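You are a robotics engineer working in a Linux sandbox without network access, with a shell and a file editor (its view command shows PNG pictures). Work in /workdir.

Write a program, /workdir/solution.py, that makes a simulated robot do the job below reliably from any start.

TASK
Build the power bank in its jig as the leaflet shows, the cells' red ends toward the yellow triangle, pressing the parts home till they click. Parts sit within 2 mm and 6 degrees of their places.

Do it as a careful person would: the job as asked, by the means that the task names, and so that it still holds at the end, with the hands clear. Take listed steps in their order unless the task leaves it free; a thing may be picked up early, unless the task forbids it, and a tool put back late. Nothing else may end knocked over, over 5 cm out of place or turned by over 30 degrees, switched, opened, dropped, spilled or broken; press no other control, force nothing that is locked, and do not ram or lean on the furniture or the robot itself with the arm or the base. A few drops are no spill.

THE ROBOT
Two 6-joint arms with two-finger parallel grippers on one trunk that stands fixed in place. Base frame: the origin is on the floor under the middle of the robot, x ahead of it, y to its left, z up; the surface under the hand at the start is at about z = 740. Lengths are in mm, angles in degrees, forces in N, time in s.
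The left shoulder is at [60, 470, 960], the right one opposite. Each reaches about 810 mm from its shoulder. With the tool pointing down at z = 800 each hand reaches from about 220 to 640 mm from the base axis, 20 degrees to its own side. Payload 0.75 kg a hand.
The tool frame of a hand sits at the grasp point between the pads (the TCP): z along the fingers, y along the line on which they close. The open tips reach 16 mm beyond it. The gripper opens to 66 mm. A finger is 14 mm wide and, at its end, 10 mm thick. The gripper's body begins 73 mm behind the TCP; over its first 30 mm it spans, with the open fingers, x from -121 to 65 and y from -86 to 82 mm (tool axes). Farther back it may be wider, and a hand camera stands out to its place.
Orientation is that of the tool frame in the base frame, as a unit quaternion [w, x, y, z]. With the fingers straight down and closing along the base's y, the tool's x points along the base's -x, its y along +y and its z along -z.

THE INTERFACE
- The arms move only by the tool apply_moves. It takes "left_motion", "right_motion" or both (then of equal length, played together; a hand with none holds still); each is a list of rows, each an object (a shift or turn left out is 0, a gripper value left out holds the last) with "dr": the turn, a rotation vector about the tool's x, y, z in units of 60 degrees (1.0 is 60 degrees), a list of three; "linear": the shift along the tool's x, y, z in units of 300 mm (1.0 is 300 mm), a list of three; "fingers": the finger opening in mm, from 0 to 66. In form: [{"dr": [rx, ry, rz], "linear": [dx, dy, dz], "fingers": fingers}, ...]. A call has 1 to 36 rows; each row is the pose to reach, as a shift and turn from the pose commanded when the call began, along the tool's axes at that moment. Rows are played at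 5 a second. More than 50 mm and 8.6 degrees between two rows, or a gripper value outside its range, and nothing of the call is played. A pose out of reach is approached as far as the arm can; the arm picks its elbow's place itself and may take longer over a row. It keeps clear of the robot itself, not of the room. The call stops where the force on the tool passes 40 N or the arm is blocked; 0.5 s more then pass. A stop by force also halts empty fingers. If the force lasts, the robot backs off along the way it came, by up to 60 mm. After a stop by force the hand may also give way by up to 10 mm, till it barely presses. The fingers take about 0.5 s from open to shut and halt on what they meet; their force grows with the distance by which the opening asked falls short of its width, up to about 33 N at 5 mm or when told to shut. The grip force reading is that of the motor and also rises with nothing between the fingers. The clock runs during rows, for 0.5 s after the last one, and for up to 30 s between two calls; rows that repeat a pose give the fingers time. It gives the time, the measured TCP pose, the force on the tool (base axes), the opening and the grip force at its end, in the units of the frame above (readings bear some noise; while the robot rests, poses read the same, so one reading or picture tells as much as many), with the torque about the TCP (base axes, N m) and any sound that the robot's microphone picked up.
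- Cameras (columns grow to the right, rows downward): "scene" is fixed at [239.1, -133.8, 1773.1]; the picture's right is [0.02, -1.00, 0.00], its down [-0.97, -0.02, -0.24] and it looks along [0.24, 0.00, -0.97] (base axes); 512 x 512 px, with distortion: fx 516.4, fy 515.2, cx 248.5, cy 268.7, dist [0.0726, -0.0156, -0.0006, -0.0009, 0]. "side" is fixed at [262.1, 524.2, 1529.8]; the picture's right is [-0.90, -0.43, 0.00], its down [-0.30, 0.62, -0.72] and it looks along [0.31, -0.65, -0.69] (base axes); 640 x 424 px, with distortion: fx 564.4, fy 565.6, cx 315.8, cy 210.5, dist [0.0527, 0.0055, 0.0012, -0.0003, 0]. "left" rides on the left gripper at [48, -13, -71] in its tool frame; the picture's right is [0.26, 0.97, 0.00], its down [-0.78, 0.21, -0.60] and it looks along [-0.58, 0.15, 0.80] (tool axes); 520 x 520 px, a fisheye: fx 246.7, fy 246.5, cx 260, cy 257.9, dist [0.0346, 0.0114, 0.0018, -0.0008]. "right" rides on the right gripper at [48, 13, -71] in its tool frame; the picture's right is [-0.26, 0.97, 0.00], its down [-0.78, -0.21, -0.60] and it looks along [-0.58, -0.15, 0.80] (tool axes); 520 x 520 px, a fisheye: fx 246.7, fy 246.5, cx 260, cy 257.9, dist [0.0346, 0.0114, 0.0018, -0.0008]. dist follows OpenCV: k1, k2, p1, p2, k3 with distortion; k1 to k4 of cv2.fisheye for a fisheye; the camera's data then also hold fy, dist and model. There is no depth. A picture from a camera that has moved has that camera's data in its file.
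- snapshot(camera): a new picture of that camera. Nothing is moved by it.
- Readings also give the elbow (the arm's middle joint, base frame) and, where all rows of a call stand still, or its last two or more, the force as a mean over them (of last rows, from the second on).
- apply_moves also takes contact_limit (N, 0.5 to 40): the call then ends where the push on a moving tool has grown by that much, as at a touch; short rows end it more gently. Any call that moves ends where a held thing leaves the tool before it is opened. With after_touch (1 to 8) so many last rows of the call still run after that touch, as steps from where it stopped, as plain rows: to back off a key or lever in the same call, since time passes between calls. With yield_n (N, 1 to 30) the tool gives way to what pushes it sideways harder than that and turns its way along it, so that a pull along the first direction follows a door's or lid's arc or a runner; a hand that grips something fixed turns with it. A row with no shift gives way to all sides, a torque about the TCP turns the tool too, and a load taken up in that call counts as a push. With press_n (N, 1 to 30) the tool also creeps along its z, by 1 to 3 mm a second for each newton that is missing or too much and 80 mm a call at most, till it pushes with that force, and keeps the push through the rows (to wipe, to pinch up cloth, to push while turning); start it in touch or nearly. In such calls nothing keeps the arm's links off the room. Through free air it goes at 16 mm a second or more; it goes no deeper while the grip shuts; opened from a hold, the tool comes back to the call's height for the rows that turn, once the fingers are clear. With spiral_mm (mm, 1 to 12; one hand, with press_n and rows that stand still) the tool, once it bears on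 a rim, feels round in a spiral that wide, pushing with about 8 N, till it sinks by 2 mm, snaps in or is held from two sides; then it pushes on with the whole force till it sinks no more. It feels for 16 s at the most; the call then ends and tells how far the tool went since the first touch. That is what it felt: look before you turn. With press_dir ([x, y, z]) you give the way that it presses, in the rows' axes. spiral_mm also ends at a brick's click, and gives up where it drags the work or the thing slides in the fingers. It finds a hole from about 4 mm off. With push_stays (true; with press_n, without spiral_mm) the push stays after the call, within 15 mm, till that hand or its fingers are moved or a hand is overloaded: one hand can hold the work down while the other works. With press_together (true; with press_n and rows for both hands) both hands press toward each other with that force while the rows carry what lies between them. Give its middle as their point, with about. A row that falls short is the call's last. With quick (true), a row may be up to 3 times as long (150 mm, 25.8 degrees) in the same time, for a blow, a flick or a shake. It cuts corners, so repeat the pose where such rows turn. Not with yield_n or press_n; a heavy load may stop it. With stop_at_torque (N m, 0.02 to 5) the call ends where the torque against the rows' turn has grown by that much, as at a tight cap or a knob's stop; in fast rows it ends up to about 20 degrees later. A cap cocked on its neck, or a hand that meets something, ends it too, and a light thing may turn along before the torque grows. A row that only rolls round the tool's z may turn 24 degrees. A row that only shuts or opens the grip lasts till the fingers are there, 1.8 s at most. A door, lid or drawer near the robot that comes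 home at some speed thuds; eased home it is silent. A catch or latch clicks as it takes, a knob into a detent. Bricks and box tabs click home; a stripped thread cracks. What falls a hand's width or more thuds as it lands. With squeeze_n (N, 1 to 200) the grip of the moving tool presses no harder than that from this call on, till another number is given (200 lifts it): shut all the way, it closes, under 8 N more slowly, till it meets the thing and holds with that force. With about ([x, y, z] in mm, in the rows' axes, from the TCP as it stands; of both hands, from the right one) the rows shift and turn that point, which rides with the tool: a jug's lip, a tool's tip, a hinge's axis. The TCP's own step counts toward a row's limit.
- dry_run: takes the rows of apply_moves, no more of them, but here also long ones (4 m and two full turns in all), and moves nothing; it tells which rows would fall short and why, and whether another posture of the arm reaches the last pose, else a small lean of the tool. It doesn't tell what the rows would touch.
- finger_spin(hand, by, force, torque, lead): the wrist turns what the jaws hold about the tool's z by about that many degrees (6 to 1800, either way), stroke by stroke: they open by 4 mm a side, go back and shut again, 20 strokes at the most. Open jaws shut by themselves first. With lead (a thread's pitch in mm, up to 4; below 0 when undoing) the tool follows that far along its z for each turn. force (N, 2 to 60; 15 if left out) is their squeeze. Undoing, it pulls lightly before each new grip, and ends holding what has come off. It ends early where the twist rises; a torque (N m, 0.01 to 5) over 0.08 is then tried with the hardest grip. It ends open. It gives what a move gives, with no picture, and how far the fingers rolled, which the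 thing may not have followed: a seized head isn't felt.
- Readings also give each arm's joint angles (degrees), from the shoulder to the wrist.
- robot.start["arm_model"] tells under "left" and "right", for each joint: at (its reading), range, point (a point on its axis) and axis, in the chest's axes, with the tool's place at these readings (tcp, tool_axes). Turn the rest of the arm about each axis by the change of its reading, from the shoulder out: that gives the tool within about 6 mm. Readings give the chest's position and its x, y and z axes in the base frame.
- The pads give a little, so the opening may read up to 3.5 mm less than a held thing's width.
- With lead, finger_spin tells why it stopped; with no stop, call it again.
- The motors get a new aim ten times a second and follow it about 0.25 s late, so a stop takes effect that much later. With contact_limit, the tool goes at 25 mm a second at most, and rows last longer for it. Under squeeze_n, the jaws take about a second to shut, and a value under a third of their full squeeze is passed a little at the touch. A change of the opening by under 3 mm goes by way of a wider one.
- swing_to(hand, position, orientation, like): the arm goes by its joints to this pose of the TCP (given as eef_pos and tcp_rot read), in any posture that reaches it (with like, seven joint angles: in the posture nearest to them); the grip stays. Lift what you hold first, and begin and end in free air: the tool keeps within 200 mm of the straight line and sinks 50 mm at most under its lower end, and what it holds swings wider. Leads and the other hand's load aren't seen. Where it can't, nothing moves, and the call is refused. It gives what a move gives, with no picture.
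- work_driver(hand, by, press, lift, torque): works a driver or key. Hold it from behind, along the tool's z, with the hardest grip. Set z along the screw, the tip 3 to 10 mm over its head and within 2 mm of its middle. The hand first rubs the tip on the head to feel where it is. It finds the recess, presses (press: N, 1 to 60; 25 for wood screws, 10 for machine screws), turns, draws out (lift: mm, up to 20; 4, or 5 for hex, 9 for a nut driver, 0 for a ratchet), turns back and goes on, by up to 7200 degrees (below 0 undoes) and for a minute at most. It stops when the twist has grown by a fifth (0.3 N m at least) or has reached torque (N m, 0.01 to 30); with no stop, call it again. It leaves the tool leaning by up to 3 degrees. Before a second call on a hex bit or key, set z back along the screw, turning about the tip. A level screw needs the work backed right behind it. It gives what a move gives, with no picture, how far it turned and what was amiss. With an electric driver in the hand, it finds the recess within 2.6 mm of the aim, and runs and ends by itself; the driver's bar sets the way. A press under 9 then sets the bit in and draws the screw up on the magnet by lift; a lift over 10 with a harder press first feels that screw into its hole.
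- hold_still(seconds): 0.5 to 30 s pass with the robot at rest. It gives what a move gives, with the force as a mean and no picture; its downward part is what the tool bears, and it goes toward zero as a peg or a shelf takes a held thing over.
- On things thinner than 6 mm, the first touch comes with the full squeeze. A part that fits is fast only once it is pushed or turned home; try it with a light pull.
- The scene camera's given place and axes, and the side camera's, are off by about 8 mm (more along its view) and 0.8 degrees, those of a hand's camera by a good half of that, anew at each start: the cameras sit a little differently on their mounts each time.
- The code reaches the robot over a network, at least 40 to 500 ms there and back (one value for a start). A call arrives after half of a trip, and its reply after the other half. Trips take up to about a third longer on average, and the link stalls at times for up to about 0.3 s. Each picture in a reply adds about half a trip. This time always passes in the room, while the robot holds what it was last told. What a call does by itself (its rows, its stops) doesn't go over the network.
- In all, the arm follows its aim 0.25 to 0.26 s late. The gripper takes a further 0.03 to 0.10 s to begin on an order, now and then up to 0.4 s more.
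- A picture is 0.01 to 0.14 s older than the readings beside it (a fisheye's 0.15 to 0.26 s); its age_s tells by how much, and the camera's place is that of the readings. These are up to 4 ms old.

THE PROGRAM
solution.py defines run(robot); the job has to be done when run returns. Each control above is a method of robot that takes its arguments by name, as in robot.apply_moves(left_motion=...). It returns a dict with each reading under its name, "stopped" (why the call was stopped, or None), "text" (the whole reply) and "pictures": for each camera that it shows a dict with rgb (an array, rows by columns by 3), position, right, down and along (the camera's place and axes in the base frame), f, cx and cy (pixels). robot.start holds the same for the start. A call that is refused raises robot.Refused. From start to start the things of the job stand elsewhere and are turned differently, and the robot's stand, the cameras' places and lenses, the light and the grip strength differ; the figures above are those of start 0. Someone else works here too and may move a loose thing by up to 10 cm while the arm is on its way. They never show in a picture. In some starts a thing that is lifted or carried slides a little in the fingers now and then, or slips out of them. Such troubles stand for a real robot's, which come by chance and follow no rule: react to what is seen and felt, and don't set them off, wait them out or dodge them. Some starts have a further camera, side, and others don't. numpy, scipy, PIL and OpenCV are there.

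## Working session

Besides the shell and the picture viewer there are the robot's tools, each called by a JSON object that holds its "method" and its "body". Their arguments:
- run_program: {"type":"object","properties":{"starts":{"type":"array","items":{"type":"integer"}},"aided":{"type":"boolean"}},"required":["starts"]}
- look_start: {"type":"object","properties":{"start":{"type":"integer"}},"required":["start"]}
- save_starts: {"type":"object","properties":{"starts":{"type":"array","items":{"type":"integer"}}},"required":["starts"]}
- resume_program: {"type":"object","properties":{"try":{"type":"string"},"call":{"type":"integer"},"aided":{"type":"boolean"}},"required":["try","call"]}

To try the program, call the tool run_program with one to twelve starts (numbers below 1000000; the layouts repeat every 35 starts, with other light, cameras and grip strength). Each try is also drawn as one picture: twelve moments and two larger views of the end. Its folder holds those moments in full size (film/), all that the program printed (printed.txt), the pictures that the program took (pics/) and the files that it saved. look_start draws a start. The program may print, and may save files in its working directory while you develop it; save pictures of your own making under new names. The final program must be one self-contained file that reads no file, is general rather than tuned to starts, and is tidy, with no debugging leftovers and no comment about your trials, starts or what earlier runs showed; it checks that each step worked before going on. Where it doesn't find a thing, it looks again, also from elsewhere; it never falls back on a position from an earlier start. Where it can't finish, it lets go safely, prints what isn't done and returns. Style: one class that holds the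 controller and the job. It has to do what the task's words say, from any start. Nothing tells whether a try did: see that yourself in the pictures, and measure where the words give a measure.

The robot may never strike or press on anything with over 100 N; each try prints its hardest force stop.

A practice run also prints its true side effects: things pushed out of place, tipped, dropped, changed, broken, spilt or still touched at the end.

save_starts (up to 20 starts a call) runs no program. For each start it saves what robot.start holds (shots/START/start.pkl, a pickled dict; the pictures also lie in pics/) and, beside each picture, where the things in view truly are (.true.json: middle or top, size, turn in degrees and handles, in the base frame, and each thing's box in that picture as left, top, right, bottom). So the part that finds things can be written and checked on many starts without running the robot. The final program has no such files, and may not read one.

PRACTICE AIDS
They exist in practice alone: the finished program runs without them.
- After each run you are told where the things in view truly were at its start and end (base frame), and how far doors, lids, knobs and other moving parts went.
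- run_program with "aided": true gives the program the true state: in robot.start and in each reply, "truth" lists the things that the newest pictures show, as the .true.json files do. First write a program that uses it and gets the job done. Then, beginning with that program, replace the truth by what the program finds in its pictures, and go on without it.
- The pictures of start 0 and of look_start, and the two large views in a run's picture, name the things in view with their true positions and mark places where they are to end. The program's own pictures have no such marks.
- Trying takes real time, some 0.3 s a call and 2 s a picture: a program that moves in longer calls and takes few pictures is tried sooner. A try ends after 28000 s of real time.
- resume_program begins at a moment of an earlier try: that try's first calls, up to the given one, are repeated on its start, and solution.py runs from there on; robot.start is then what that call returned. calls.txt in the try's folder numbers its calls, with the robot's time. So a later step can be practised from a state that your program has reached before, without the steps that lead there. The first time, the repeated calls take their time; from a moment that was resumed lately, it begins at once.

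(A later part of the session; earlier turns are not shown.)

```bash
cd /workdir; cat src/f_grips.py src/g_search.py
```

```text
# ---------------------------------------------------------------------- grips

def skin(corners, spacing):
    """Points all over a solid with eight corners."""
    corners = corners.reshape(2, 2, 2, 3)
    counts = [int(np.linalg.norm(np.diff(corners, axis=axis), axis=-1).max() / spacing) + 2 for axis in range(3)]
    shares = np.array(list(product(*[np.linspace(0, 1, count) for count in counts])))
    shares = shares[((shares == 0) | (shares == 1)).any(1)]
    return np.einsum("in,jn,kn,ijkl->nl", *[np.array([1 - share, share]) for share in shares.T], corners)


WEDGE = np.where(box(0, 1, 0, 1, 0, 1)[:, 2:], box(-1, 9, 0.4, 2, 0, TIP), box(-18.7, 18.9, 4.9, 23.6, -34, 0))
FINGER_SKIN = np.vstack([skin(box(-7, 7, 0, 10, 13, TIP), 1.8), skin(box(-7, 7, 0, 10, -8, 10), 3.6), skin(WEDGE, 5)])
HAND_SKIN = np.vstack([skin(solid, 12) for solid in (
    box(-40, 40, -86, 86, -110, -73), box(30, 65, -33, 33, -100, -62), box(-121, -40, -36, 36, -120, -73),
    box(-22, 29, -61, 61, -73, -38), box(-45, 45, -45, 45, -240, -120))])
HAND_ENDS = np.array([(-121, 0, -73, 1), (65, 0, -62, 1)])
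CORNER, GRAIN = np.array([160.0, -520.0]), 0.5
MARGINS = (0.5, 1.5, 3.5, 8.0)
TRUNK_FRONT, TRUNK_TOP = 189.0, 822.0


def relief_of(bodies):
    """Height maps of bodies and of the robot's trunk, each grown sideways by one of the margins."""
    heights = np.full((1320, 1840), TABLE, np.float32)
    heights[:int((TRUNK_FRONT - CORNER[0]) / GRAIN)] = TRUNK_TOP
    for thing in bodies:
        model, (rot, place) = thing.model, (thing.pose[:3, :3], thing.pose[:3, 3])
        for corners, planes in zip(model.solids, np.split(model.planes, model.starts[1:])):
            corners, normals = apply(thing.pose, corners), planes[:, :3] @ rot.T
            cells = np.round((corners[:, :2] - CORNER) / GRAIN).astype(np.int32)
            low, high = np.clip(cells.min(0), 0, heights.shape), np.clip(cells.max(0) + 1, 0, heights.shape)
            if (high <= low).any() or corners[:, 2].max() <= TABLE:
                continue
            x, y = (CORNER[axis] + GRAIN * np.arange(low[axis], high[axis]) for axis in (0, 1))
            top = np.full(high - low, corners[:, 2].max())
            for normal, offset in zip(normals, planes[:, 3] - normals @ place):
                if normal[2] > 0.1:
                    top = np.minimum(top, -(offset + normal[0] * x[:, None] + normal[1] * y) / normal[2])
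            covered = cv2.fillConvexPoly(np.zeros(top.shape, np.uint8), cv2.convexHull((cells - low)[:, ::-1].copy()), 1)
            window = heights[low[0]:high[0], low[1]:high[1]]
            np.maximum(window, top * covered, out=window, casting="unsafe")
    return [cv2.dilate(heights, np.ones((int(2 * margin / GRAIN) + 1,) * 2, np.uint8)) for margin in MARGINS]


def height_at(heights, points):
    cells = np.clip(((points[..., :2] - CORNER) / GRAIN + 0.5).astype(int), 0, np.array(heights.shape) - 1)
    return heights[cells[..., 0], cells[..., 1]]


def overlap(maps, points):
    """For each height map, how far the points must rise to be above it."""
    cells = np.clip(((points[:, :2] - CORNER) / GRAIN + 0.5).astype(int), 0, np.array(maps[0].shape) - 1)
    return np.array([(heights[cells[:, 0], cells[:, 1]] - points[:, 2]).max() for heights in maps])


def finger_overlap(relief, tool, gap):
    fingers = FINGER_SKIN + (0, gap / 2, 0)
    return overlap(relief[:3], apply(tool, np.vstack([fingers, fingers * (1, -1, 1)])))


def hand_overlap(relief, tool):
    return overlap(relief[3:], apply(tool, HAND_SKIN))[0] + 4


def apart(sort, first, second):
    """How far the corners of a kind of part lie apart in two poses, on the level and in height."""
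    corners = apply(first, sort.model.corners)
    gaps = np.array([np.abs(apply(second @ twin, sort.model.corners) - corners) for twin in sort.twins])
    gaps = gaps[(gaps ** 2).sum((1, 2)).argmin()]
    return np.hypot(gaps[:, 0], gaps[:, 1]).max(), gaps[:, 2].max()


def same_room(model, first, second):
    """Whether a model takes up about the same room in two poses, whichever way round it is."""
    there, back = (apply(inverse(one) @ other, np.vstack(model.solids)) for one, other in ((first, second), (second, first)))
    return np.maximum(model.low - [there, back], [there, back] - model.high).max() < 2


def keeping_level(pose, sigma):
    """The spread of a fit in which a part that lies level is expected to stay so."""
    return np.minimum(sigma, spread(99, 99, 99, 0.2, 0.2, 99)) if np.abs(pose[2, :3]).max() > np.cos(1.5 * DEG) else sigma


def standing(model, pose, level):
    """A pose raised or lowered so that the model stands on a level."""
    return shift(z=level - apply(pose, model.corners)[:, 2].min()) @ pose


def leaning(model, pose, relief):
    """The pose in which a model comes to rest when it is lowered onto a relief."""
    points = apply(pose, skin(model.corners, 3))
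    points = points[points[:, 2] < points[:, 2].min() + 1]
    levers = np.c_[np.ones(len(points)), points[:, :2] - pose[:2, 3]]
    rise, along, across = linprog([1, 0, 0], -levers, points[:, 2] - height_at(relief[0], points),
                                  bounds=[(None, None), (-0.5, 0.5), (-0.5, 0.5)]).x
    return shift(*pose[:3, 3]) @ twist([0, 0, rise, across, -along, 0]) @ shift(*-pose[:3, 3]) @ pose


def grips(width, yaw, point, depth, cost=0.0, corner=0, pitches=(0, 8, 16, 24, 32, 40, 47)):
    """Ways to pinch a part at a point, which the pads cover by depth.

    With yaw 0 the fingers close along the part's y. Leaning pads meet the point with
    their middle, or with their lower or upper corner if corner is 1 or -1.
    """
    found = []
    for flip, pitch in product((0, 180), sorted({sign * pitch for pitch in pitches for sign in (1, -1)})):
        touch = np.array([np.sign(-pitch) * (6.5 - depth) * corner, 0, TIP - depth])
        pose = shift(*point) @ turn(z=yaw + flip) @ DOWN @ turn(y=pitch) @ shift(*-touch)
        found.append(Record(pose=pose, width=width, touch=touch, cost=cost))
    return found


def in_stances(stances, ways):
    """Grips that are given for a part as it lies in each of some stances."""
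    return [Record(**dict(vars(way), pose=inverse(stance) @ way.pose)) for stance in stances for way in ways]


def tilting_grips(width, height, depth, corner):
    """Grips that lean so far that they can stand a part up or lay it down, from its top or its bottom."""
    return in_stances(FLAT, grips(width, 0, (0, 0, height), depth, 4, corner, (40, 45, 50, 56)))


def long_grips(width, places, height, depth, scale, cost=0, corner=0):
    """Grips across a long part; those far from its middle cost more."""
    return [way for x in places for way in grips(width, 0, (x, 0, height), depth, cost + (x / scale) ** 2, corner)]


def kind(model, colour, ways, press, stances, twins=(np.eye(4),), rest=1.0, force=20):
    """A kind of part: its grips, where to press it, how it can lie, the turns that leave it as it is,
    how far above its seat it lies till it is pressed, and how hard it may be pressed."""
    return Record(model=model, colour=colour, grips=ways, press=press, stances=stances, twins=np.array(twins),
                  rest=rest, force=force)


FLAT = (np.eye(4), turn(x=180))
ON_SIDE = (turn(y=90), turn(y=-90))
PANEL_GRIPS = (grips(6, 90, (0, 0, 7), 2.2) + grips(38.7, 0, (0, 0, 6), 2.5, 3, 1) + tilting_grips(38.7, 6, 1.2, -1)
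               + in_stances(ON_SIDE, grips(18.6, 90, (0, 0, 0.8), 2, 1, 1) + grips(38.7, 0, (0, 0, 0), 1.3, 3, 1)))
KINDS = {
    "lower shell": kind(LOWER_SHELL, RUST, long_grips(47.8, (0, -25, -50), -1, 4, 25), None, FLAT, rest=0),
    "cell": kind(CELL, GREEN, long_grips(18, (0, 10, -10, 20, -20), 0, 2.5, 12) + long_grips(18, (0, 18, -18), 0, 1.2, 12, 6, 1),
                 (0, 0, 9), FLAT[:1], [turn(x=roll) for roll in (0, 8, -8, 16, -16, 22, -22, 28, -28, 33, -33)], 7, 32),
    "charge board": kind(CHARGE_BOARD, NAVY, grips(40, 0, (0, 0, -1.7), 0.9, 0, 1) + grips(22, 90, (0, 0, -1.7), 0.9, 1, 1),
                         (0, 5, -0.6), FLAT),
    "indicator": kind(INDICATOR, (135, 138, 140), grips(20, 0, (0, 0, 2), 2.2, 0, 1) + grips(12, 90, (0, 0, 2), 2.2, 0, 1)
                      + tilting_grips(20, 2.6, 1.2, 0), (0, 0, 4.8), FLAT + ON_SIDE),
    "button": kind(BUTTON, BLACK, grips(9, 0, (0, 0, 5), 2.2, 0, 1) + tilting_grips(9, 4, 2.2, -1)
                   + in_stances(ON_SIDE[:1], grips(9, 0, (0, 0, 0), 2, 1, 1) + grips(15, 90, (0, 0, 0.5), 2, 1, 1)), (0, 0, 7.5),
                   FLAT + ON_SIDE[:1], [turn(z=yaw) for yaw in range(0, 360, 30)]),
    "torch panel": kind(TORCH_PANEL, WHITE, PANEL_GRIPS, (0, 0, 9.3), FLAT[:1] + ON_SIDE, FLAT),
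    "port panel": kind(PORT_PANEL, BLACK, PANEL_GRIPS, (0, 0, 9.3), FLAT + ON_SIDE),
    "upper shell": kind(UPPER_SHELL, ORANGE, long_grips(47.8, (0, -25, -50), 0.5, 3.5, 25), (0, 0, 5.4), FLAT),
    "window": kind(WINDOW, BLACK, grips(17, 90, (0, 0, 0.9), 1.3, 0, 1) + grips(25, 0, (0, 0, 0.9), 1.3, 0, 1),
                   (0, 0, 1.5), FLAT)}

# The leaflet's steps: each part with the place of its middle above the lower shell's underside.
STEPS = (("lower shell", 0, 0, 6.7), ("cell", -23.1, 11, 11), ("cell", 45.4, 11, 11), ("cell", -23.1, -11, 11),
         ("cell", 45.4, -11, 11), ("charge board", -69.2, 0, 10.2), ("indicator", -69.2, 6.85, 14.1),
         ("button", -69.2, -12, 16.8), ("torch panel", 84.7, 0, 11.3), ("port panel", -84.7, 0, 11.3),
         ("upper shell", 0, 0, 16.6), ("window", -69.2, 6.85, 23.3))
BED = 19.4

# Where the parts board has stands for parts.
STANDS = {"lower shell": (-52, 108), "upper shell": (-52, 28), "charge board": (100, 108), "indicator": (100, 50),
          "window": (100, -40)}


def stand_of(name):
    return shift(*STANDS[name], CRADLES.high[2] - KINDS[name].model.low[2])


# --------------------------------------------------------------------- search

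def level_grid(pose, length, width, grain):
    """Points that cover a rectangle around a pose, row by row along its x."""
    x, y = np.meshgrid(np.arange(-length / 2, length / 2, grain), np.arange(-width / 2, width / 2, grain), indexing="ij")
    return apply(pose, np.stack([x, y, 0 * x], -1))


def rendered(bodies, origin, grid):
    """The colours that bodies show from an origin toward a grid of points, and which body shows them."""
    _, colours, owners = cast(bodies, origin, unit(grid - origin).reshape(-1, 3))
    return colours.reshape(grid.shape).astype(np.float32), owners.reshape(grid.shape[:2])


def spot_fixture(view, bodies):
    """The pose on the table in which bodies given about the origin best match a picture, and how well."""
    length, width, _ = 2 * bodies[0].model.high + 32
    patch = level_grid(np.eye(4), length, width, 4)
    pattern = rendered(bodies + [body(DESK, shift(-700, 0, -TABLE))], 1e4 * UP, patch)[0] @ OPPONENT.T
    tones, best = cv2.GaussianBlur(view.tones, None, 0.8), (0.0, None)
    for yaw in range(0, 360, 4):
        grid = level_grid(shift(450, 0, TABLE + 10) @ turn(z=yaw), 860, 860, 4)
        scores = cv2.matchTemplate(sample(tones, project(view, grid)), pattern, cv2.TM_CCOEFF_NORMED)
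        cell = np.unravel_index(scores.argmax(), scores.shape)
        if scores[cell] > best[0]:
            best = scores[cell], shift(*grid[cell][:2], TABLE) @ turn(z=yaw) @ shift(*-patch[0, 0])
    return best


def unhidden(view):
    """The mask of a picture's pixels that are not taken up by the fingers."""
    mask = view.usable.copy()
    for finger in view.fingers:
        for corners in finger.model.solids:
            between = (corners[:, None] + corners).reshape(-1, 3) / 2
            cv2.fillConvexPoly(mask, cv2.convexHull(project(view, apply(finger.pose, between)).astype(np.int32)), 0)
    return cv2.erode(mask, np.ones((9, 9), np.uint8))


def rough_fit(view, bodies):
    """The motion that lays the colours of bodies, and of the table around them, on a picture."""
    origin, mask = view.pose[:3, 3], unhidden(view).astype(np.float32)
    grid = np.vstack([level_grid(thing.pose, *(2 * thing.model.high[:2] + 50), 6).reshape(-1, 3) for thing in bodies[:2]])
    rays = unit(grid - origin)
    depth, colours, _ = cast(bodies, origin, rays)
    points, expected = origin + depth[:, None] * rays, colours @ OPPONENT.T
    weights = (100 / depth) ** 2
    handle = shift(*np.average(points, 0, weights))
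    tones = cv2.GaussianBlur(view.tones, None, 1.5)

    def likeness(step):
        pixels = project(view, apply(handle @ twist(step) @ inverse(handle), points))[None]
        share = weights * sample(mask, pixels)[0] + 1e-9
        first, second = (values - np.average(values, 0, share) for values in (sample(tones, pixels)[0], expected))
        return share @ (first * second).sum(1) / np.sqrt(share @ (first ** 2).sum(1) * (share @ (second ** 2).sum(1)) + 1e-9)

    step = max((np.array([x, y, 0, 0, 0, 0.0]) for x, y in product(range(-36, 37, 12), repeat=2)), key=likeness)
    best = likeness(step)
    for size in (6, 6, 6, 3, 3, 3, 3, 1.5, 1.5, 1.5, 1.5, 0.7, 0.7, 0.7):
        for change in np.vstack([np.eye(6), -np.eye(6)]) * size * spread(1, 1, 1, 0.4, 0.4, 0.4):
            score = likeness(step + change)
            if score > best:
                step, best = step + change, score
    return handle @ twist(step) @ inverse(handle)


def plan_view(view, scenery, grid):
    """A picture laid on a level grid, in the models' light, beside what the known things would show there."""
    def showing(*models):
        return np.isin(owners, [index for index, thing in enumerate(scenery) if any(thing.model is m for m in models)])

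    expected, owners = rendered(scenery, view.pose[:3, 3], grid)
    pixels = project(view, grid)
    seen = sample(view.rgb, pixels).astype(np.float32)
    visible = (sample(unhidden(view), pixels, cv2.INTER_NEAREST) > 0) & (owners >= 0)
    ratio, tray = seen / np.maximum(expected, 1), visible & showing(TRAY)
    wood = visible & showing(DESK) & (seen[..., 0] > 1.2 * seen[..., 2]) & (seen[..., 0] > seen[..., 1])
    gain = np.median(ratio[wood if wood.sum() > 500 else visible], 0) if visible.any() else np.ones(3, np.float32)
    if tray.sum() > 500:
        expected[tray] *= np.median(ratio[tray], 0) / gain
    barred = showing(*[thing.model for thing in scenery if thing.barred])
    return Record(seen=seen / gain, expected=expected, visible=visible & ~barred, ground=showing(DESK, TRAY), grid=grid,
                  origin=view.pose[:3, 3], novelty=sample(view.novelty, pixels))


def evidence(plan, colour):
    """How far each point of a plan view has changed toward a colour, from 0 to 1."""
    change, toward = (plan.seen - plan.expected) @ OPPONENT.T, (np.float32(colour) - plan.expected) @ OPPONENT.T
    size = np.maximum(np.linalg.norm(toward, axis=-1), 30)
    share = (change * toward).sum(-1) / size ** 2
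    aside = np.linalg.norm(change - share[..., None] * toward, axis=-1) / size
    return np.clip(np.minimum(share, 1.1) - 0.8 * aside, 0, 1) * plan.visible


def regions(mask, closing, area):
    """The convex outlines of the large regions of a mask."""
    mask = cv2.morphologyEx(mask.astype(np.uint8), cv2.MORPH_OPEN, np.ones((3, 3), np.uint8))
    mask = cv2.morphologyEx(mask, cv2.MORPH_CLOSE, np.ones((closing, closing), np.uint8))
    contours = cv2.findContours(mask, cv2.RETR_EXTERNAL, cv2.CHAIN_APPROX_SIMPLE)[0]
    return [cv2.convexHull(contour) for contour in contours if cv2.contourArea(contour) > area]


def prism(corners, bottom, top):
    return np.array([(x, y, z) for x, y in corners for z in (bottom, top)])


def obstacles_in(plan):
    """The board of another job with its load, and the leaflets, which lean back from their front edges."""
    def corners_of(contour):
        return plan.grid[tuple(cv2.approxPolyDP(contour, 2, True)[:, 0, ::-1].T)][:, :2]

    found, board = [], np.zeros(plan.ground.shape, np.uint8)
    bare = cv2.erode(plan.ground.astype(np.uint8), np.ones((7, 7), np.uint8)) > 0
    blue = regions((evidence(plan, BLUE) > 0.6) & (plan.seen[..., 2] > 1.15 * plan.seen[..., 0]) & bare, 9, 1200)
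    if blue:
        rim = cv2.boxPoints(cv2.minAreaRect(np.vstack(blue)))
        cv2.fillConvexPoly(board, rim.astype(np.int32), 1)
        for size, height in ((1, 5), (13, 25)):
            for outer in regions(cv2.erode(board, np.ones((size, size), np.uint8)), 1, 100):
                found.append(body(shape((BLUE, prism(corners_of(outer), TABLE, TABLE + height))), np.eye(4), True))
    for contour in regions((evidence(plan, PAPER) > 0.4) & (board == 0) & bare, 5, 1200):
        corners = corners_of(contour)
        sides = np.roll(corners, -1, 0) - corners
        backs = unit(np.stack([-sides[:, 1], sides[:, 0]], 1))
        backs *= np.sign(((corners.mean(0) - corners) * backs).sum(1))[:, None]
        front = (np.linalg.norm(sides, axis=1) * backs[:, 0] ** 3).argmax()
        edge = np.array([corners[front], corners[front] + sides[front]])
        solid = np.vstack([prism(edge, TABLE, TABLE + 2), prism(edge + 175 * backs[front], TABLE, TABLE + 245)])
        found.append(body(shape((PAPER, solid)), np.eye(4), True))
    return found


def candidates(plan, sort, count):
    """The likeliest places of a kind of part in a plan view, each turned along its longest side."""
    grain = np.linalg.norm(plan.grid[1, 0] - plan.grid[0, 0])
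    signs = evidence(plan, sort.colour) * plan.novelty * (0.5 + 0.5 * cv2.erode(plan.ground.astype(np.float32), np.ones((3, 3))))
    length, width = np.sort(sort.model.high[:2] - sort.model.low[:2])[::-1] / grain
    reach = int(length / 2 + 9 / grain)
    x, y = np.indices((2 * reach + 1,) * 2) - reach
    scores = []
    for yaw in np.arange(0, 180, 10) * DEG:
        along, across = np.abs(x * np.cos(yaw) + y * np.sin(yaw)), np.abs(y * np.cos(yaw) - x * np.sin(yaw))
        beyond = np.maximum(along - length / 2, across - width / 2) * grain
        inside, around = beyond < 0, (beyond > 2) & (beyond < 8)
        scores.append(cv2.filter2D(signs, -1, inside / inside.sum() - around / around.sum()))
    yaws = 10 * np.argmax(scores, 0) - 90 * (sort.model.high[1] > sort.model.high[0])
    scores, found = np.max(scores, 0), []
    for _ in range(count):
        cell = np.unravel_index(scores.argmax(), scores.shape)
        if scores[cell] > 0.06:
            found.append(Record(pose=shift(*plan.grid[cell]) @ turn(z=yaws[cell]), score=scores[cell]))
        scores[np.linalg.norm(plan.grid - plan.grid[cell], axis=-1) < max(length * grain * 0.6, 14)] = 0
    return found


def red_end_first(views, pose):
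    """A cell's pose, turned end for end if the pictures show the red end behind."""
    redness = 0.0
    for view in views:
        toward = (view.pose[:3, 3] - pose[:3, 3]) @ pose[:3, :3] * (0, 1, 1)
        ends = apply(pose, np.array([[(side * x, 0, 0) for x in range(26, 32)] for side in (1, -1)]) + 9 * unit(toward))
        pixels = project(view, ends)
        if sample(unhidden(view), pixels, cv2.INTER_NEAREST).all():
            red, green, _ = np.moveaxis(sample(view.rgb, pixels) + 1.0, -1, 0)
            redness += np.median(np.log(red / green), 1) @ (1, -1)
    return pose @ turn(z=180) if redness < -0.5 else pose


def placings(plan, sort, margin):
    """The poses on a plan view's level in which a kind of part best explains its colours.

    They are sought up to margin cells from the middle of the view.
    """
    seen, ground = plan.seen @ OPPONENT.T, plan.expected @ OPPONENT.T
    unexplained = np.minimum(((seen - ground) ** 2).sum(-1), ((np.float32(sort.colour) @ OPPONENT.T - ground) ** 2).sum(-1))
    visible = plan.visible.astype(np.float32)
    layers = np.dstack([seen, unexplained - (seen ** 2).sum(-1)]).astype(np.float32) * visible[..., None]
    patch, middle, found = plan.grid[margin:-margin, margin:-margin], plan.grid.mean((0, 1)), []
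    for stance in sort.stances:
        scores, poses = [], []
        for yaw in range(0, 360, 10):
            pose = standing(sort.model, shift(*middle) @ turn(z=yaw) @ stance, middle[2])
            colours, owners = rendered([body(sort.model, pose)], plan.origin, patch)
            tones = colours @ OPPONENT.T
            match = (cv2.matchTemplate(layers, np.dstack([2 * tones, owners >= 0]).astype(np.float32), cv2.TM_CCORR)
                     - cv2.matchTemplate(visible, (tones ** 2).sum(-1), cv2.TM_CCORR))
            cell = np.unravel_index(match.argmax(), match.shape)
            scores.append(match[cell])
            poses.append(shift(*(plan.grid[cell] - patch[0, 0])) @ pose)
        before, after = np.roll(scores, 1), np.roll(scores, -1)
        peaks = np.flatnonzero((scores >= before) & (scores >= after))
        for index in sorted(peaks, key=lambda peak: -scores[peak])[:2]:
            yaw = 5 * (after - before)[index] / max(2 * scores[index] - (before + after)[index], 1e-6)
            found.append((scores[index], spun(poses[index], yaw)))
    best = max(score for score, _ in found)
    return [pose for score, pose in found if score >= best - 0.6 * abs(best)]
```

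```bash
cd /workdir; cat src/h_control.py
```

```text
# ------------------------------------------------------------ controller and job

CALIBRATION_SPREAD = np.r_[1.5, 2, 2, 2.5, 2.5, 2.5, 1, 1, 1, 4, 4, 4, 0.6, 0.6, 0.6]
CRUISE = 835.0
DETOUR_COST = 4.0
SURE_MATCH, GOOD_MATCH, POOR_MATCH = 0.65, 0.52, 0.35
NOTHING = Record(merit=-np.inf, score=0.0, pose=None)

# Where each arm takes the pictures that calibrate it: offsets from the jig or the parts board, and a yaw.
LEFT_STOPS = ((0, -20, 170, 0), (-60, 0, 90, -90), (0, 20, 80, -170), (-80, -60, 130, 70), (40, 0, 80, 0), (-50, 0, 70, -30))
RIGHT_STOPS = ((-40, -40, 190, 0), (-100, -100, 100, 90), (80, -120, 100, 170), (-100, 60, 130, -70), (60, -60, 90, 0),
               (-120, -120, 80, 30))


def cheapest_route(taking, leaving):
    """The cost and the steps of the cheapest way from place 0 to place 1.

    The arguments hold a cost for each place and each way to hold. A step tells whether
    the part is left or taken, at which place, and in which way.
    """
    rest = np.where(np.arange(len(taking)) == 1, 0, np.inf)
    for _ in range(4):
        onward = (leaving + rest[:, None]).min(0) + DETOUR_COST
        rest = (taking + onward).min(1)
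        rest[1] = 0
    steps, place = [], 0
    while place != 1 and np.isfinite(rest[place]):
        way = (taking[place] + onward).argmin()
        goal = (leaving[:, way] + rest).argmin()
        steps, place = steps + [(0, place, way), (1, goal, way)], goal
    return rest[0], steps


class Mishap(Exception):
    """A step did not go as planned."""


class PowerBankBuilder:
    """Drives the two arms and does the job."""

    def __init__(self, robot):
        self.robot = robot
        self.left, self.right = self.arms = [self.new_arm("left", 1, 0), self.new_arm("right", -1, 15)]
        self.jig = Record(name="jig", model=JIG, pose=None, slots=slice(30, 33))
        self.tray = Record(name="parts board", model=TRAY, pose=None, slots=slice(33, 36))
        self.state = np.zeros(36)
        self.covariance = np.diag(np.r_[CALIBRATION_SPREAD, CALIBRATION_SPREAD, 20, 20, 3, 20, 20, 3] ** 2)
        self.parts = [Record(name=name, kind=KINDS[name], model=KINDS[name].model, seat=shift(*place), pose=None,
                             last_seen=None, done=False, in_hand=None, grip=None) for name, *place in STEPS]
        self.obstacles, self.tried, self.first_tones = [], [], {}
        self.calibrated = self.clicked = False
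        self.note(robot.start)

    def new_arm(self, name, side, first_slot):
        start = self.robot.start
        shoulder = np.round(np.add(start["arm_model"][name]["point"][1], start["chest position"]))
        return Record(name=name, side=side, shoulder=shoulder, slots=slice(first_slot, first_slot + 15),
                      command=read_pose(start, name), joints=None, gap=66.0, force=None, held=None, parked=False,
                      lead=np.zeros(6), bias=np.zeros(6))

    # ------------------------------------------------------------------ motion

    def note(self, reply):
        """Takes over the readings of a reply. A part clicks home with a snap and comes out again with a pop."""
        heard = str(reply.get("heard"))
        if "snap" in heard or "pop" in heard:
            self.clicked = heard.rfind("snap") > heard.rfind("pop")
        for arm in self.arms:
            if arm.name + "_eef_pos" in reply:
                arm.joints = joint_angles(arm.shoulder, read_pose(reply, arm.name))
                arm.gap, arm.force = reply[arm.name + "_finger_gap"], np.array(reply[arm.name + "_force"])
        return reply

    def hand(self, arm, joints=None, state=None):
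        """Where the tool truly is."""
        joints = arm.joints if joints is None else joints
        calibration = (self.state if state is None else state)[arm.slots]
        return tool_pose(arm.shoulder, joints + joint_errors(calibration, joints))

    def holder(self, part):
        return next((arm for arm in self.arms if arm.held is part), None)

    def solve(self, arm, pose):
        """The motor angles that truly bring the tool to a pose."""
        links = joint_angles(arm.shoulder, pose)
        calibration = self.state[arm.slots]
        return links - joint_errors(calibration, links - joint_errors(calibration, links))

    def reaches(self, arm, pose):
        return within_reach(self.solve(arm, pose))

    def aim(self, arm, joints):
        """The command under which the motors come to rest at these angles."""
        return joints + droop(joints) + FRICTION * arm.lead + arm.bias

    def synchronise(self, arm):
        """Gives the arm an absolute command, from which the relative ones are reckoned."""
        arm.lead, arm.bias = np.zeros(6), np.zeros(6)
        arm.command = tool_pose(arm.shoulder, self.aim(arm, arm.joints))
        try:
            self.note(self.robot.swing_to(hand=arm.name, position=arm.command[:3, 3].tolist(),
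                                          orientation=quaternion(arm.command)))
        except self.robot.Refused:
            pass

    def play(self, arm, aims, gap=None, **options):
        """Commands the motors through a list of joint angles."""
        path = [arm.command]
        for aim in aims:
            last = path[-1]
            step = untwist(inverse(last) @ tool_pose(arm.shoulder, aim))
            count = int(max(np.linalg.norm(step[:3]) / 46, np.linalg.norm(step[3:]) / DEG / 8)) + 1
            path += [last @ twist(step * (index + 1) / count) for index in range(count)]
        for begin in range(1, len(path), 20):
            poses = path[begin:begin + 20]
            steps = [untwist(inverse(arm.command) @ pose) for pose in poses]
            rows = [dict(linear=(step[:3] / 300).tolist(), dr=(step[3:] / DEG / 60).tolist()) for step in steps]
            if gap is not None:
                rows = [dict(row, fingers=float(gap)) for row in rows]
            reply = self.note(self.robot.apply_moves(**{arm.name + "_motion": rows}, **options))
            arm.command = poses[-1]
            if reply["stopped"]:
                arm.command = read_pose(reply, arm.name)
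                raise Mishap(f"the {arm.name} arm was stopped: {reply['stopped']}")

    def glide(self, arm, path, gap=None, free=True, holds=1):
        """Follows joint angles, leading each motor by its friction; coming down in free air, it learns what is missing."""
        aims, last = [], arm.joints
        falling = np.diff([self.hand(arm, joints)[2, 3] for joints in ([last] + path)[-2:]]) < 0
        for joints in path:
            arm.lead = np.clip(arm.lead + (joints - last) / 0.005, -1, 1)
            aims.append(self.aim(arm, joints))
            last = joints
        self.play(arm, aims + aims[-1:] * holds, gap)
        if free and falling:
            arm.bias = arm.bias + 0.45 * np.clip(last - arm.joints, -3, 3)
            if np.abs(arm.bias).max() > 1.8:
                self.synchronise(arm)

    def line(self, arm, start, goal, stride):
        """Joint angles along which the tool goes straight, while its roll joint turns evenly."""
        first, last = self.hand(arm, start), self.hand(arm, goal)
        lean = np.arccos(np.clip(first[:3, 2] @ last[:3, 2], -1, 1)) / DEG
        swing = np.abs(goal - start)[[0, 3, 5]].sum() + lean
        count = int(np.ceil(max(np.linalg.norm((last - first)[:3, 3]) / stride, swing / 6.5, 1)))
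        path = []
        for share in np.arange(1, count + 1) / count:
            pose = self.hand(arm, start + share * (goal - start))
            pose[:3, 3] = (first + share * (last - first))[:3, 3]
            joints = self.solve(arm, pose)
            path.append(joints if joints[2] > min(start[2], goal[2]) - 3 else start + share * (goal - start))
        return path

    def move(self, arm, *poses, stride=35.0, gap=None, free=True):
        path, start = [], arm.joints
        for pose in poses:
            path += self.line(arm, start, self.solve(arm, pose), stride)
            start = path[-1]
        self.glide(arm, path, gap, free, holds=2)

    def swing_in(self, arm, pose, point, rise=5.0, free=True):
        """Comes down on a pose slowly, rocking about a point of the tool so that no joint sticks."""
        pivot = shift(*apply(pose, point)) @ turn(z=self.solve(arm, pose)[0])
        start = self.solve(arm, shift(z=rise) @ pivot @ turn(x=1.1, y=-1.1) @ inverse(pivot) @ pose)
        path = self.line(arm, arm.joints, start, 3.0) + self.line(arm, start, self.solve(arm, pose), rise / 7.5)
        self.glide(arm, path, free=free, holds=3)

    def miss(self, arm, pose, point):
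        """How far a point of the tool is from where a pose has it."""
        return apply(self.hand(arm), point) - apply(pose, point)

    def settle(self, arm, pose, point, tolerance, tries=6):
        """Swings in until a point of the tool is in its place; tells how far off it is left."""
        for _ in range(tries):
            if self.clicked or np.linalg.norm(self.miss(arm, pose, point) * (1, 1, 0.6)) < tolerance:
                break
            self.swing_in(arm, pose, point)
            tolerance *= 1.15
        return np.linalg.norm(self.miss(arm, pose, point))

    def above(self, arm, pose):
        """A pose at cruising height over another, drawn in toward the shoulder as far as needed."""
        inward = unit((arm.shoulder - pose[:3, 3]) * (1, 1, 0))
        for step in range(0, 120, 10):
            raised = shift(*(step * inward + UP * max(CRUISE - pose[2, 3], 0))) @ pose
            if self.reaches(arm, raised):
                break
        return raised

    def way_out(self, arm, pose):
        """The poses that lead up from a pose, and back from the leaflets to where the hand can turn."""
        raised = self.above(arm, pose)
        limit = min([thing.model.low[0] - 100 for thing in self.obstacles if thing.model.high[2] > CRUISE], default=np.inf)
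        drawn = shift(min(limit - raised[0, 3], 0)) @ raised
        return [raised, drawn] if raised[0, 3] > limit + 5 and self.reaches(arm, drawn) else [raised]

    def travel(self, arm, pose, gap=None):
        """Goes up, across and down to a pose."""
        here = self.hand(arm)
        if np.hypot(*(pose - here)[:2, 3]) < 15 and np.linalg.norm(untwist(inverse(here) @ pose)[3:]) < 10 * DEG:
            self.move(arm, pose, stride=12, gap=gap)
        else:
            self.move(arm, *self.way_out(arm, here), *self.way_out(arm, pose)[::-1], pose, stride=30, gap=gap)

    def park(self, arm):
        if not arm.parked:
            self.travel(arm, shift(300, arm.side * 600, 900) @ DOWN)
            arm.parked = True

    def take_turn(self, arm):
        """Gets the other arm out of the way."""
        self.park(self.right if arm is self.left else self.left)
        arm.parked = False

    def set_gap(self, arm, gap, **options):
        self.play(arm, [joint_angles(arm.shoulder, arm.command)] * 3, gap, **options)

    def push(self, arm, pose, point, force):
        """Bears down with a point of the tool, which is kept over the place that a pose gives it."""
        joints = self.solve(arm, shift(z=self.miss(arm, pose, point)[2]) @ pose)
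        heights = np.array([apply(self.hand(arm, joints + step), point)[2] for step in np.eye(7, 6) * 0.01])
        wind = (heights[6] - heights[:6]) * force / (0.01 * DEG) / STIFFNESS
        arm.lead = np.clip(wind / 0.1, -1, 1)
        start, goal = joint_angles(arm.shoulder, arm.command), self.aim(arm, joints) + wind
        self.play(arm, [start + (goal - start) * share for share in (0.3, 0.6, 0.8, 1, 1, 1)])

    def relax(self, arm):
        arm.lead = np.zeros(6)
        self.play(arm, [self.aim(arm, arm.joints)])
```

```bash
cd /workdir; cat src/i_sight.py
```

```text
    # ------------------------------------------------------------------- sight

    def scenery(self, *without):
        """The bodies of all things whose place is known."""
        things = [thing for thing in [self.jig, self.tray] + self.parts
                  if thing.pose is not None and not any(thing is other for other in without)]
        fixed = [body(CRADLES, self.tray.pose), body(DESK, np.eye(4))]
        return [body(thing.model, thing.pose) for thing in things] + self.obstacles + fixed

    def aim_view(self, view):
        """Gives a hand camera's picture the pose that the calibration has for it."""
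        arm = view.arm
        tool = self.hand(arm, view.joints)
        view.pose = tool @ camera_mount(arm.side, self.state[arm.slots])
        view.fingers = finger_bodies(tool, view.gap)
        if arm.held:
            arm.held.pose = tool @ arm.held.in_hand

    def snapshot(self, arm):
        view = view_of(self.note(self.robot.snapshot(camera=arm.name))["pictures"][arm.name])
        rows, columns = np.indices(view.usable.shape)
        view.usable[(np.hypot(columns - view.centre[0], rows - view.centre[1]) > 285) | (rows > 450)] = 0
        view.arm, view.joints, view.gap = arm, arm.joints, arm.gap
        self.aim_view(view)
        return view

    def landmark_pose(self, landmark, state):
        x, y, yaw = state[landmark.slots]
        return shift(x, y, TABLE) @ turn(z=yaw)

    def learn(self, view, found, predict, floor):
        """Kalman update by a fit; predict gives the fitted thing in the camera's frame for a state."""
        handle = inverse(view.pose) @ found.handle @ twist(found.step)
        seen = inverse(view.pose) @ found.motion @ view.pose @ predict(self.state)
        damping = np.linalg.inv(np.eye(6) + found.information * floor ** 2)
        information, pull = damping @ found.information, damping @ found.pull
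        prior, state = np.linalg.inv(self.covariance), self.state.copy()

        def offset(values):
            return untwist(inverse(handle) @ predict(values) @ inverse(seen) @ handle)

        for _ in range(2):
            now = offset(state)
            slopes = np.array([offset(state + step) - now for step in np.eye(len(state)) * 0.01]).T / 0.01
            covariance = np.linalg.inv(prior + slopes.T @ information @ slopes)
            state = state + covariance @ (slopes.T @ (pull - information @ now) - prior @ (state - self.state))
        self.state, self.covariance = state, (covariance + covariance.T) / 2
        self.place_landmarks()

    def place_landmarks(self):
        """Puts the jig and the parts board where the calibration has them; the parts go along."""
        for landmark in (self.jig, self.tray):
            pose = self.landmark_pose(landmark, self.state)
            for part in self.parts:
                if part.pose is not None and part.done == (landmark is self.jig):
                    part.pose = pose @ inverse(landmark.pose) @ part.pose
            landmark.pose = pose

    def calibrate_mount(self, arm, views):
        """Finds where the camera sits from the fingers, which stay sharp in the mean of several pictures."""
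        def mount(state):
            return camera_mount(arm.side, state[arm.slots])

        view = Record(**vars(views[0]))
        view.tones, view.pose, view.fingers = np.mean([v.tones for v in views], 0), mount(self.state), []
        fingers = finger_bodies(np.eye(4), np.mean([v.gap for v in views]))
        trials = [fit([view], fingers[:2], fingers[2:] + [body(BACKDROP, np.eye(4))], shift(z=TIP),
                      spread(5, 5, 5, 0.5, 0.5, 0.5), 12, (8, 5, 3, 2), np.r_[depth * view.pose[:3, 2], 0, 0, 0])
                  for depth in (0, -5, 5, -10, 10)]
        found = max(trials, key=lambda trial: trial.score)
        if found.score > 0.8:
            self.learn(view, found, lambda state: inverse(mount(state)), spread(0.12, 0.12, 0.2, 0.4, 0.4, 0.3))
        return found.score > 0.8

    def register(self, arm, view, landmark, guess=np.eye(4)):
        """Fits the jig or the parts board in a picture and refines the calibration by it."""
        group = [body(landmark.model, guess @ landmark.pose)]
        others = [body(thing.model, guess @ thing.pose) for thing in self.scenery(landmark)]
        edges = outline(view, group, others)
        if edges.weight.sum() < 50:
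            return False
        handle = shift(*np.average(edges.points, 0, np.linalg.norm(edges.points - view.pose[:3, 3], axis=1) ** -2))
        found = fit([view], group, others, handle, spread(3, 3, 3, 1, 1, 1), 0, (6, 4, 3, 2), rigid=True)
        if found.score < 0.6:
            return False

        def predict(state):
            camera = self.hand(arm, view.joints, state) @ camera_mount(arm.side, state[arm.slots])
            return inverse(camera) @ self.landmark_pose(landmark, state)

        found.motion = found.motion @ guess
        self.learn(view, found, predict, spread(0.4, 0.4, 0.5, 0.2, 0.2, 0.15))
        self.aim_view(view)
        return True

    def look(self, arm):
        """A picture of a hand's camera, calibrated by the jig and the parts board in it."""
        self.place_landmarks()
        view = self.snapshot(arm)
        for landmark in (self.jig, self.tray):
            self.register(arm, view, landmark)
        return view

    def viewpoint(self, arm, point, yaw, offset=(0, 0, 0)):
        """A tool pose that has a point at an offset, turned by yaw and leaning no more than the reach asks."""
        outward = turn(z=np.arctan2(*(point - arm.shoulder)[1::-1]) / DEG)
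        for lean in range(0, 45, 5):
            pose = shift(*point) @ outward @ turn(y=-lean) @ inverse(outward) @ turn(z=yaw) @ DOWN
            pose = pose @ inverse(shift(*offset))
            if np.isfinite(self.strain(arm, pose)):
                return pose
        return None

    def overview(self, camera="scene"):
        """A picture of a fixed camera with both arms out of the way; what has changed since its first is marked."""
        if camera not in self.robot.start["pictures"]:
            raise Mishap(f"there is no {camera} camera")
        for arm in self.arms:
            self.park(arm)
        view = view_of(self.robot.snapshot(camera=camera)["pictures"][camera])
        change = cv2.GaussianBlur(view.tones - self.first_tones.setdefault(camera, view.tones), None, 1.5)
        view.novelty = np.clip(np.linalg.norm(change, axis=-1) / 6, 1, 3)
        if self.calibrated:
            self.align(view)
        return view

    def find_fixtures(self, view):
        """Finds the jig and the parts board, up to the error in the camera's place, which both share."""
        stocked = [body(KINDS[name].model, stand_of(name)) for name in STANDS]
        for landmark, extras in ((self.tray, stocked), (self.jig, [])):
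            score, pose = spot_fixture(view, [body(landmark.model, np.eye(4))] + extras)
            if score < 0.55:
                raise Mishap(f"the {landmark.name} is not to be seen")
            others = [body(thing.model, pose @ thing.pose) for thing in extras] + [body(DESK, np.eye(4))]
            pose = fit([view], [body(landmark.model, pose)], others, pose, spread(5, 5, 0.1, 0.1, 0.1, 3), 0,
                       (4, 3, 2), rigid=True).motion @ pose
            self.state[landmark.slots] = *pose[:2, 3], heading(pose)
            landmark.pose = self.landmark_pose(landmark, self.state)
        x, y = (self.jig.pose - self.tray.pose)[:2, 3] * DEG
        shared = np.array([[1, 0, -y], [0, 1, x], [0, 0, 1], [1, 0, 0], [0, 1, 0], [0, 0, 1]]) * (15, 15, 1.5)
        self.covariance[30:, 30:] = shared @ shared.T + np.diag([2, 2, 0.7] * 2) ** 2
        for part in self.parts:
            if part.name in STANDS:
                part.pose = self.tray.pose @ stand_of(part.name)

    def calibrate(self, arm, views, landmarks):
        """Calibrates an arm by its pictures; tells in how many of them the first landmark was found."""
        for first in (1, 0):
            self.calibrate_mount(arm, views[first::2])
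        found = 0
        for view in views:
            for landmark in landmarks:
                self.aim_view(view)
                guess = rough_fit(view, self.scenery()) if found < 4 else np.eye(4)
                found += self.register(arm, view, landmark, guess) and landmark is landmarks[0]
        return found

    def survey(self, arm, landmarks, stops):
        """Calibrates an arm from several stops, each an offset from the first landmark and a yaw."""
        self.take_turn(arm)
        for turned in (0, 25):
            views = []
            for *offset, yaw in stops:
                pose = self.viewpoint(arm, landmarks[0].pose[:3, 3] + offset, yaw - np.sign(yaw + 1) * turned)
                if pose is not None:
                    self.travel(arm, pose, (66, 24)[len(views) % 2])
                    views.append(self.snapshot(arm))
            if len(views) > 1 and self.calibrate(arm, views, landmarks) > 2:
                return
        raise Mishap(f"the {arm.name} camera does not find the {landmarks[0].name}")

    def align(self, view):
        """Corrects the pose of a fixed camera by the jig and the parts board."""
        group = [body(landmark.model, landmark.pose) for landmark in (self.jig, self.tray)]
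        found = fit([view], group, self.scenery(self.jig, self.tray), view.pose, spread(8, 8, 12, 1, 1, 1.5), 40,
                    (4, 3, 2), rigid=True)
        view.pose = inverse(found.motion) @ view.pose
        return found.score

    def map_obstacles(self, view):
        self.obstacles = []
        grid = level_grid(shift(self.tray.pose[0, 3] + 130, self.tray.pose[1, 3], TABLE + 2), 580, 1100, 2)
        self.obstacles = obstacles_in(plan_view(view, self.scenery(), grid))

    def prepare(self):
        """Finds the jig and the parts board, calibrates both arms and maps what stands around."""
        for arm in self.arms:
            self.synchronise(arm)
        view = self.overview()
        try:
            self.find_fixtures(view)
        except Mishap:
            view = self.overview("side")
            self.find_fixtures(view)
        self.map_obstacles(view)
        self.survey(self.left, (self.jig, self.tray), LEFT_STOPS)
        self.survey(self.right, (self.tray, self.jig), RIGHT_STOPS)
        self.calibrated = True
        self.map_obstacles(self.overview())

    # ----------------------------------------------------------- finding parts

    def lookouts(self, place):
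        """Two arms with tool poses from which to see a place from different sides, best across its x axis."""
        point, options = place[:3, 3], []
        relief = [np.maximum(heights, TABLE + 24) for heights in relief_of(self.scenery())]
        for arm, yaw in product(self.arms, range(0, 360, 30)):
            pose = self.viewpoint(arm, point, yaw, (-15, 0, 45))
            if pose is not None:
                rise = max(finger_overlap(relief, pose, 66)[2] + 12, hand_overlap(relief, pose) + 5, 0)
                pose = shift(z=rise) @ pose
                sight = unit((pose @ camera_mount(arm.side, self.state[arm.slots]))[:3, 3] - point)
                cost = 0.15 * self.strain(arm, pose) + rise / 20 + 0.3 * arm.parked + abs(self.solve(arm, pose)[5] - arm.joints[5]) / 1000
                options.append(Record(arm=arm, pose=pose, sight=sight, cost=cost))
        options = [option for option in options if np.isfinite(option.cost)]

        def cost_of(pair):
            first, second = pair
            between = first.sight - second.sight
            return (1.1 * first.cost + second.cost + 2 * (first.arm is not second.arm)
                    - 3 * abs(between @ place[:3, 0]) - 3 * np.linalg.norm(between))

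        return min(product(options, options), key=cost_of, default=())

    def locate(self, part, views, place):
        """The best fit of a part near a place, whichever way it lies there; its last pose is favoured."""
        model, others = part.model, self.scenery(part)
        relief, size = relief_of(others), np.linalg.norm(model.high - model.low)
        level, grain = height_at(relief[0], place[:3, 3]), max(0.8, size / 70)
        grid = level_grid(shift(*place[:2, 3], min(level, TABLE + 45)), size + 75, size + 75, grain)
        plan = plan_view(views[0], others, grid)
        guesses = [(3, pose) for pose in (part.last_seen, self.seat_of(part))
                   if pose is not None and np.hypot(*(pose - place)[:2, 3]) < 25]
        for pose in placings(plan, part.kind, int(25 / grain)):
            sight = pose[:3, 3] - plan.origin
            rise = min(height_at(relief[0], pose[:3, 3]), TABLE + 45) - grid[0, 0, 2]
            pose = shift(*(sight * rise / sight[2])) @ pose
            tilted, bonus = leaning(model, pose, relief), -4 * (pose[2, 2] < -0.5)
            guesses += [(bonus, pose)] + [(bonus, tilted)] * int(np.abs(apply(tilted - pose, model.corners)).max() > 2)

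        def fitted(bonus, pose, sigma):
            found = fit(views, [body(model, pose)], others, shift(*pose[:3, 3]), sigma, 4, (7, 4, 3, 2))
            merit = (found.score - 0.3) * found.count + bonus if found.count else -np.inf
            return Record(merit=merit, bonus=bonus, score=found.score, pose=found.motion @ pose)

        sigma = spread(3, 3, 1.5, 3, 3, 5)
        best = max((fitted(bonus, pose, keeping_level(pose, sigma)) for bonus, pose in guesses), key=lambda found: found.merit)
        tilted = fitted(best.bonus, best.pose, sigma * 2)
        best = tilted if tilted.score > best.score + 0.1 and tilted.merit > best.merit else best
        if model is CELL:
            best.pose = red_end_first(views, best.pose)
        return best

    def inspect(self, part, place):
        """Looks at a place from two sides and fits a part there."""
        views = []
        for lookout in self.lookouts(place):
            self.take_turn(lookout.arm)
            self.travel(lookout.arm, lookout.pose, 66)
            views.append(self.look(lookout.arm))
        for view in views:
            self.aim_view(view)
        return self.locate(part, views, place) if views else NOTHING

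    def places_for(self, part, view):
        """The places in a picture where a part may lie."""
        grid = level_grid(shift(self.tray.pose[0, 3] + 110, self.tray.pose[1, 3] + 50, TABLE + 11), 600, 760, 1.5)
        return [spot.pose for spot in candidates(plan_view(view, self.scenery(part), grid), part.kind, 3)]

    def searched_places(self, part, view):
        """Where to look for a part: where it was, then where the scene camera and the hands see something like it."""
        if part.last_seen is not None:
            yield part.last_seen
        if view is not None:
            yield from self.places_for(part, view)
        yield from self.places_for(part, self.overview())
        for arm, landmark in ((self.right, self.tray), (self.left, self.jig)):
            for ahead in (-60, 100):
                pose = self.viewpoint(arm, landmark.pose[:3, 3] + (ahead, 0, 200), 0)
                if pose is not None:
                    self.take_turn(arm)
                    self.travel(arm, pose, 66)
                    yield from self.places_for(part, self.look(arm))[:2]

    def find(self, part, view=None):
        """Inspects one place after the other till a part is found."""
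        part.pose, best, tried = None, NOTHING, []
        for place in self.searched_places(part, view):
            if all(np.hypot(*(place - other)[:2, 3]) > 12 for other in tried):
                tried.append(place)
                best = max(best, self.inspect(part, place), key=lambda found: found.merit)
            if best.score > GOOD_MATCH - 0.04 * max(len(tried) - 2, 0) and best.merit > 8:
                break
        if best.score < POOR_MATCH:
            raise Mishap(f"the {part.name} is not to be found")
        part.pose = part.last_seen = best.pose

    def still_there(self, part, view):
        """Whether a picture is explained better with a part in its place than without it."""
        plan = plan_view(view, self.scenery(part), level_grid(shift(*part.pose[:3, 3]), 200, 200, 1.5))
        colours, owners = rendered([body(part.model, part.pose)], plan.origin, plan.grid)
        seen, covered = plan.seen @ OPPONENT.T, (owners >= 0) & plan.visible
        errors = [np.linalg.norm(seen - cv2.GaussianBlur(expected @ OPPONENT.T, None, 1), axis=-1)[covered].sum()
                  for expected in (np.where(covered[..., None], colours, plan.expected), plan.expected)]
        return errors[0] < errors[1]

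    def take_stock(self):
        """Looks over the table and finds the loose parts that have not been seen yet or have moved, large ones first."""
        view = self.overview()
        for part in sorted(self.parts, key=lambda part: -np.prod(part.model.high - part.model.low)):
            if not part.done and (part.pose is None or part.last_seen is None or not self.still_there(part, view)):
                self.lose(part)
                self.find(part, view)

    def lose(self, part):
        """Forgets where a part is, except as the first place to look."""
        if part.pose is not None:
            part.pose, part.last_seen = None, part.pose
```

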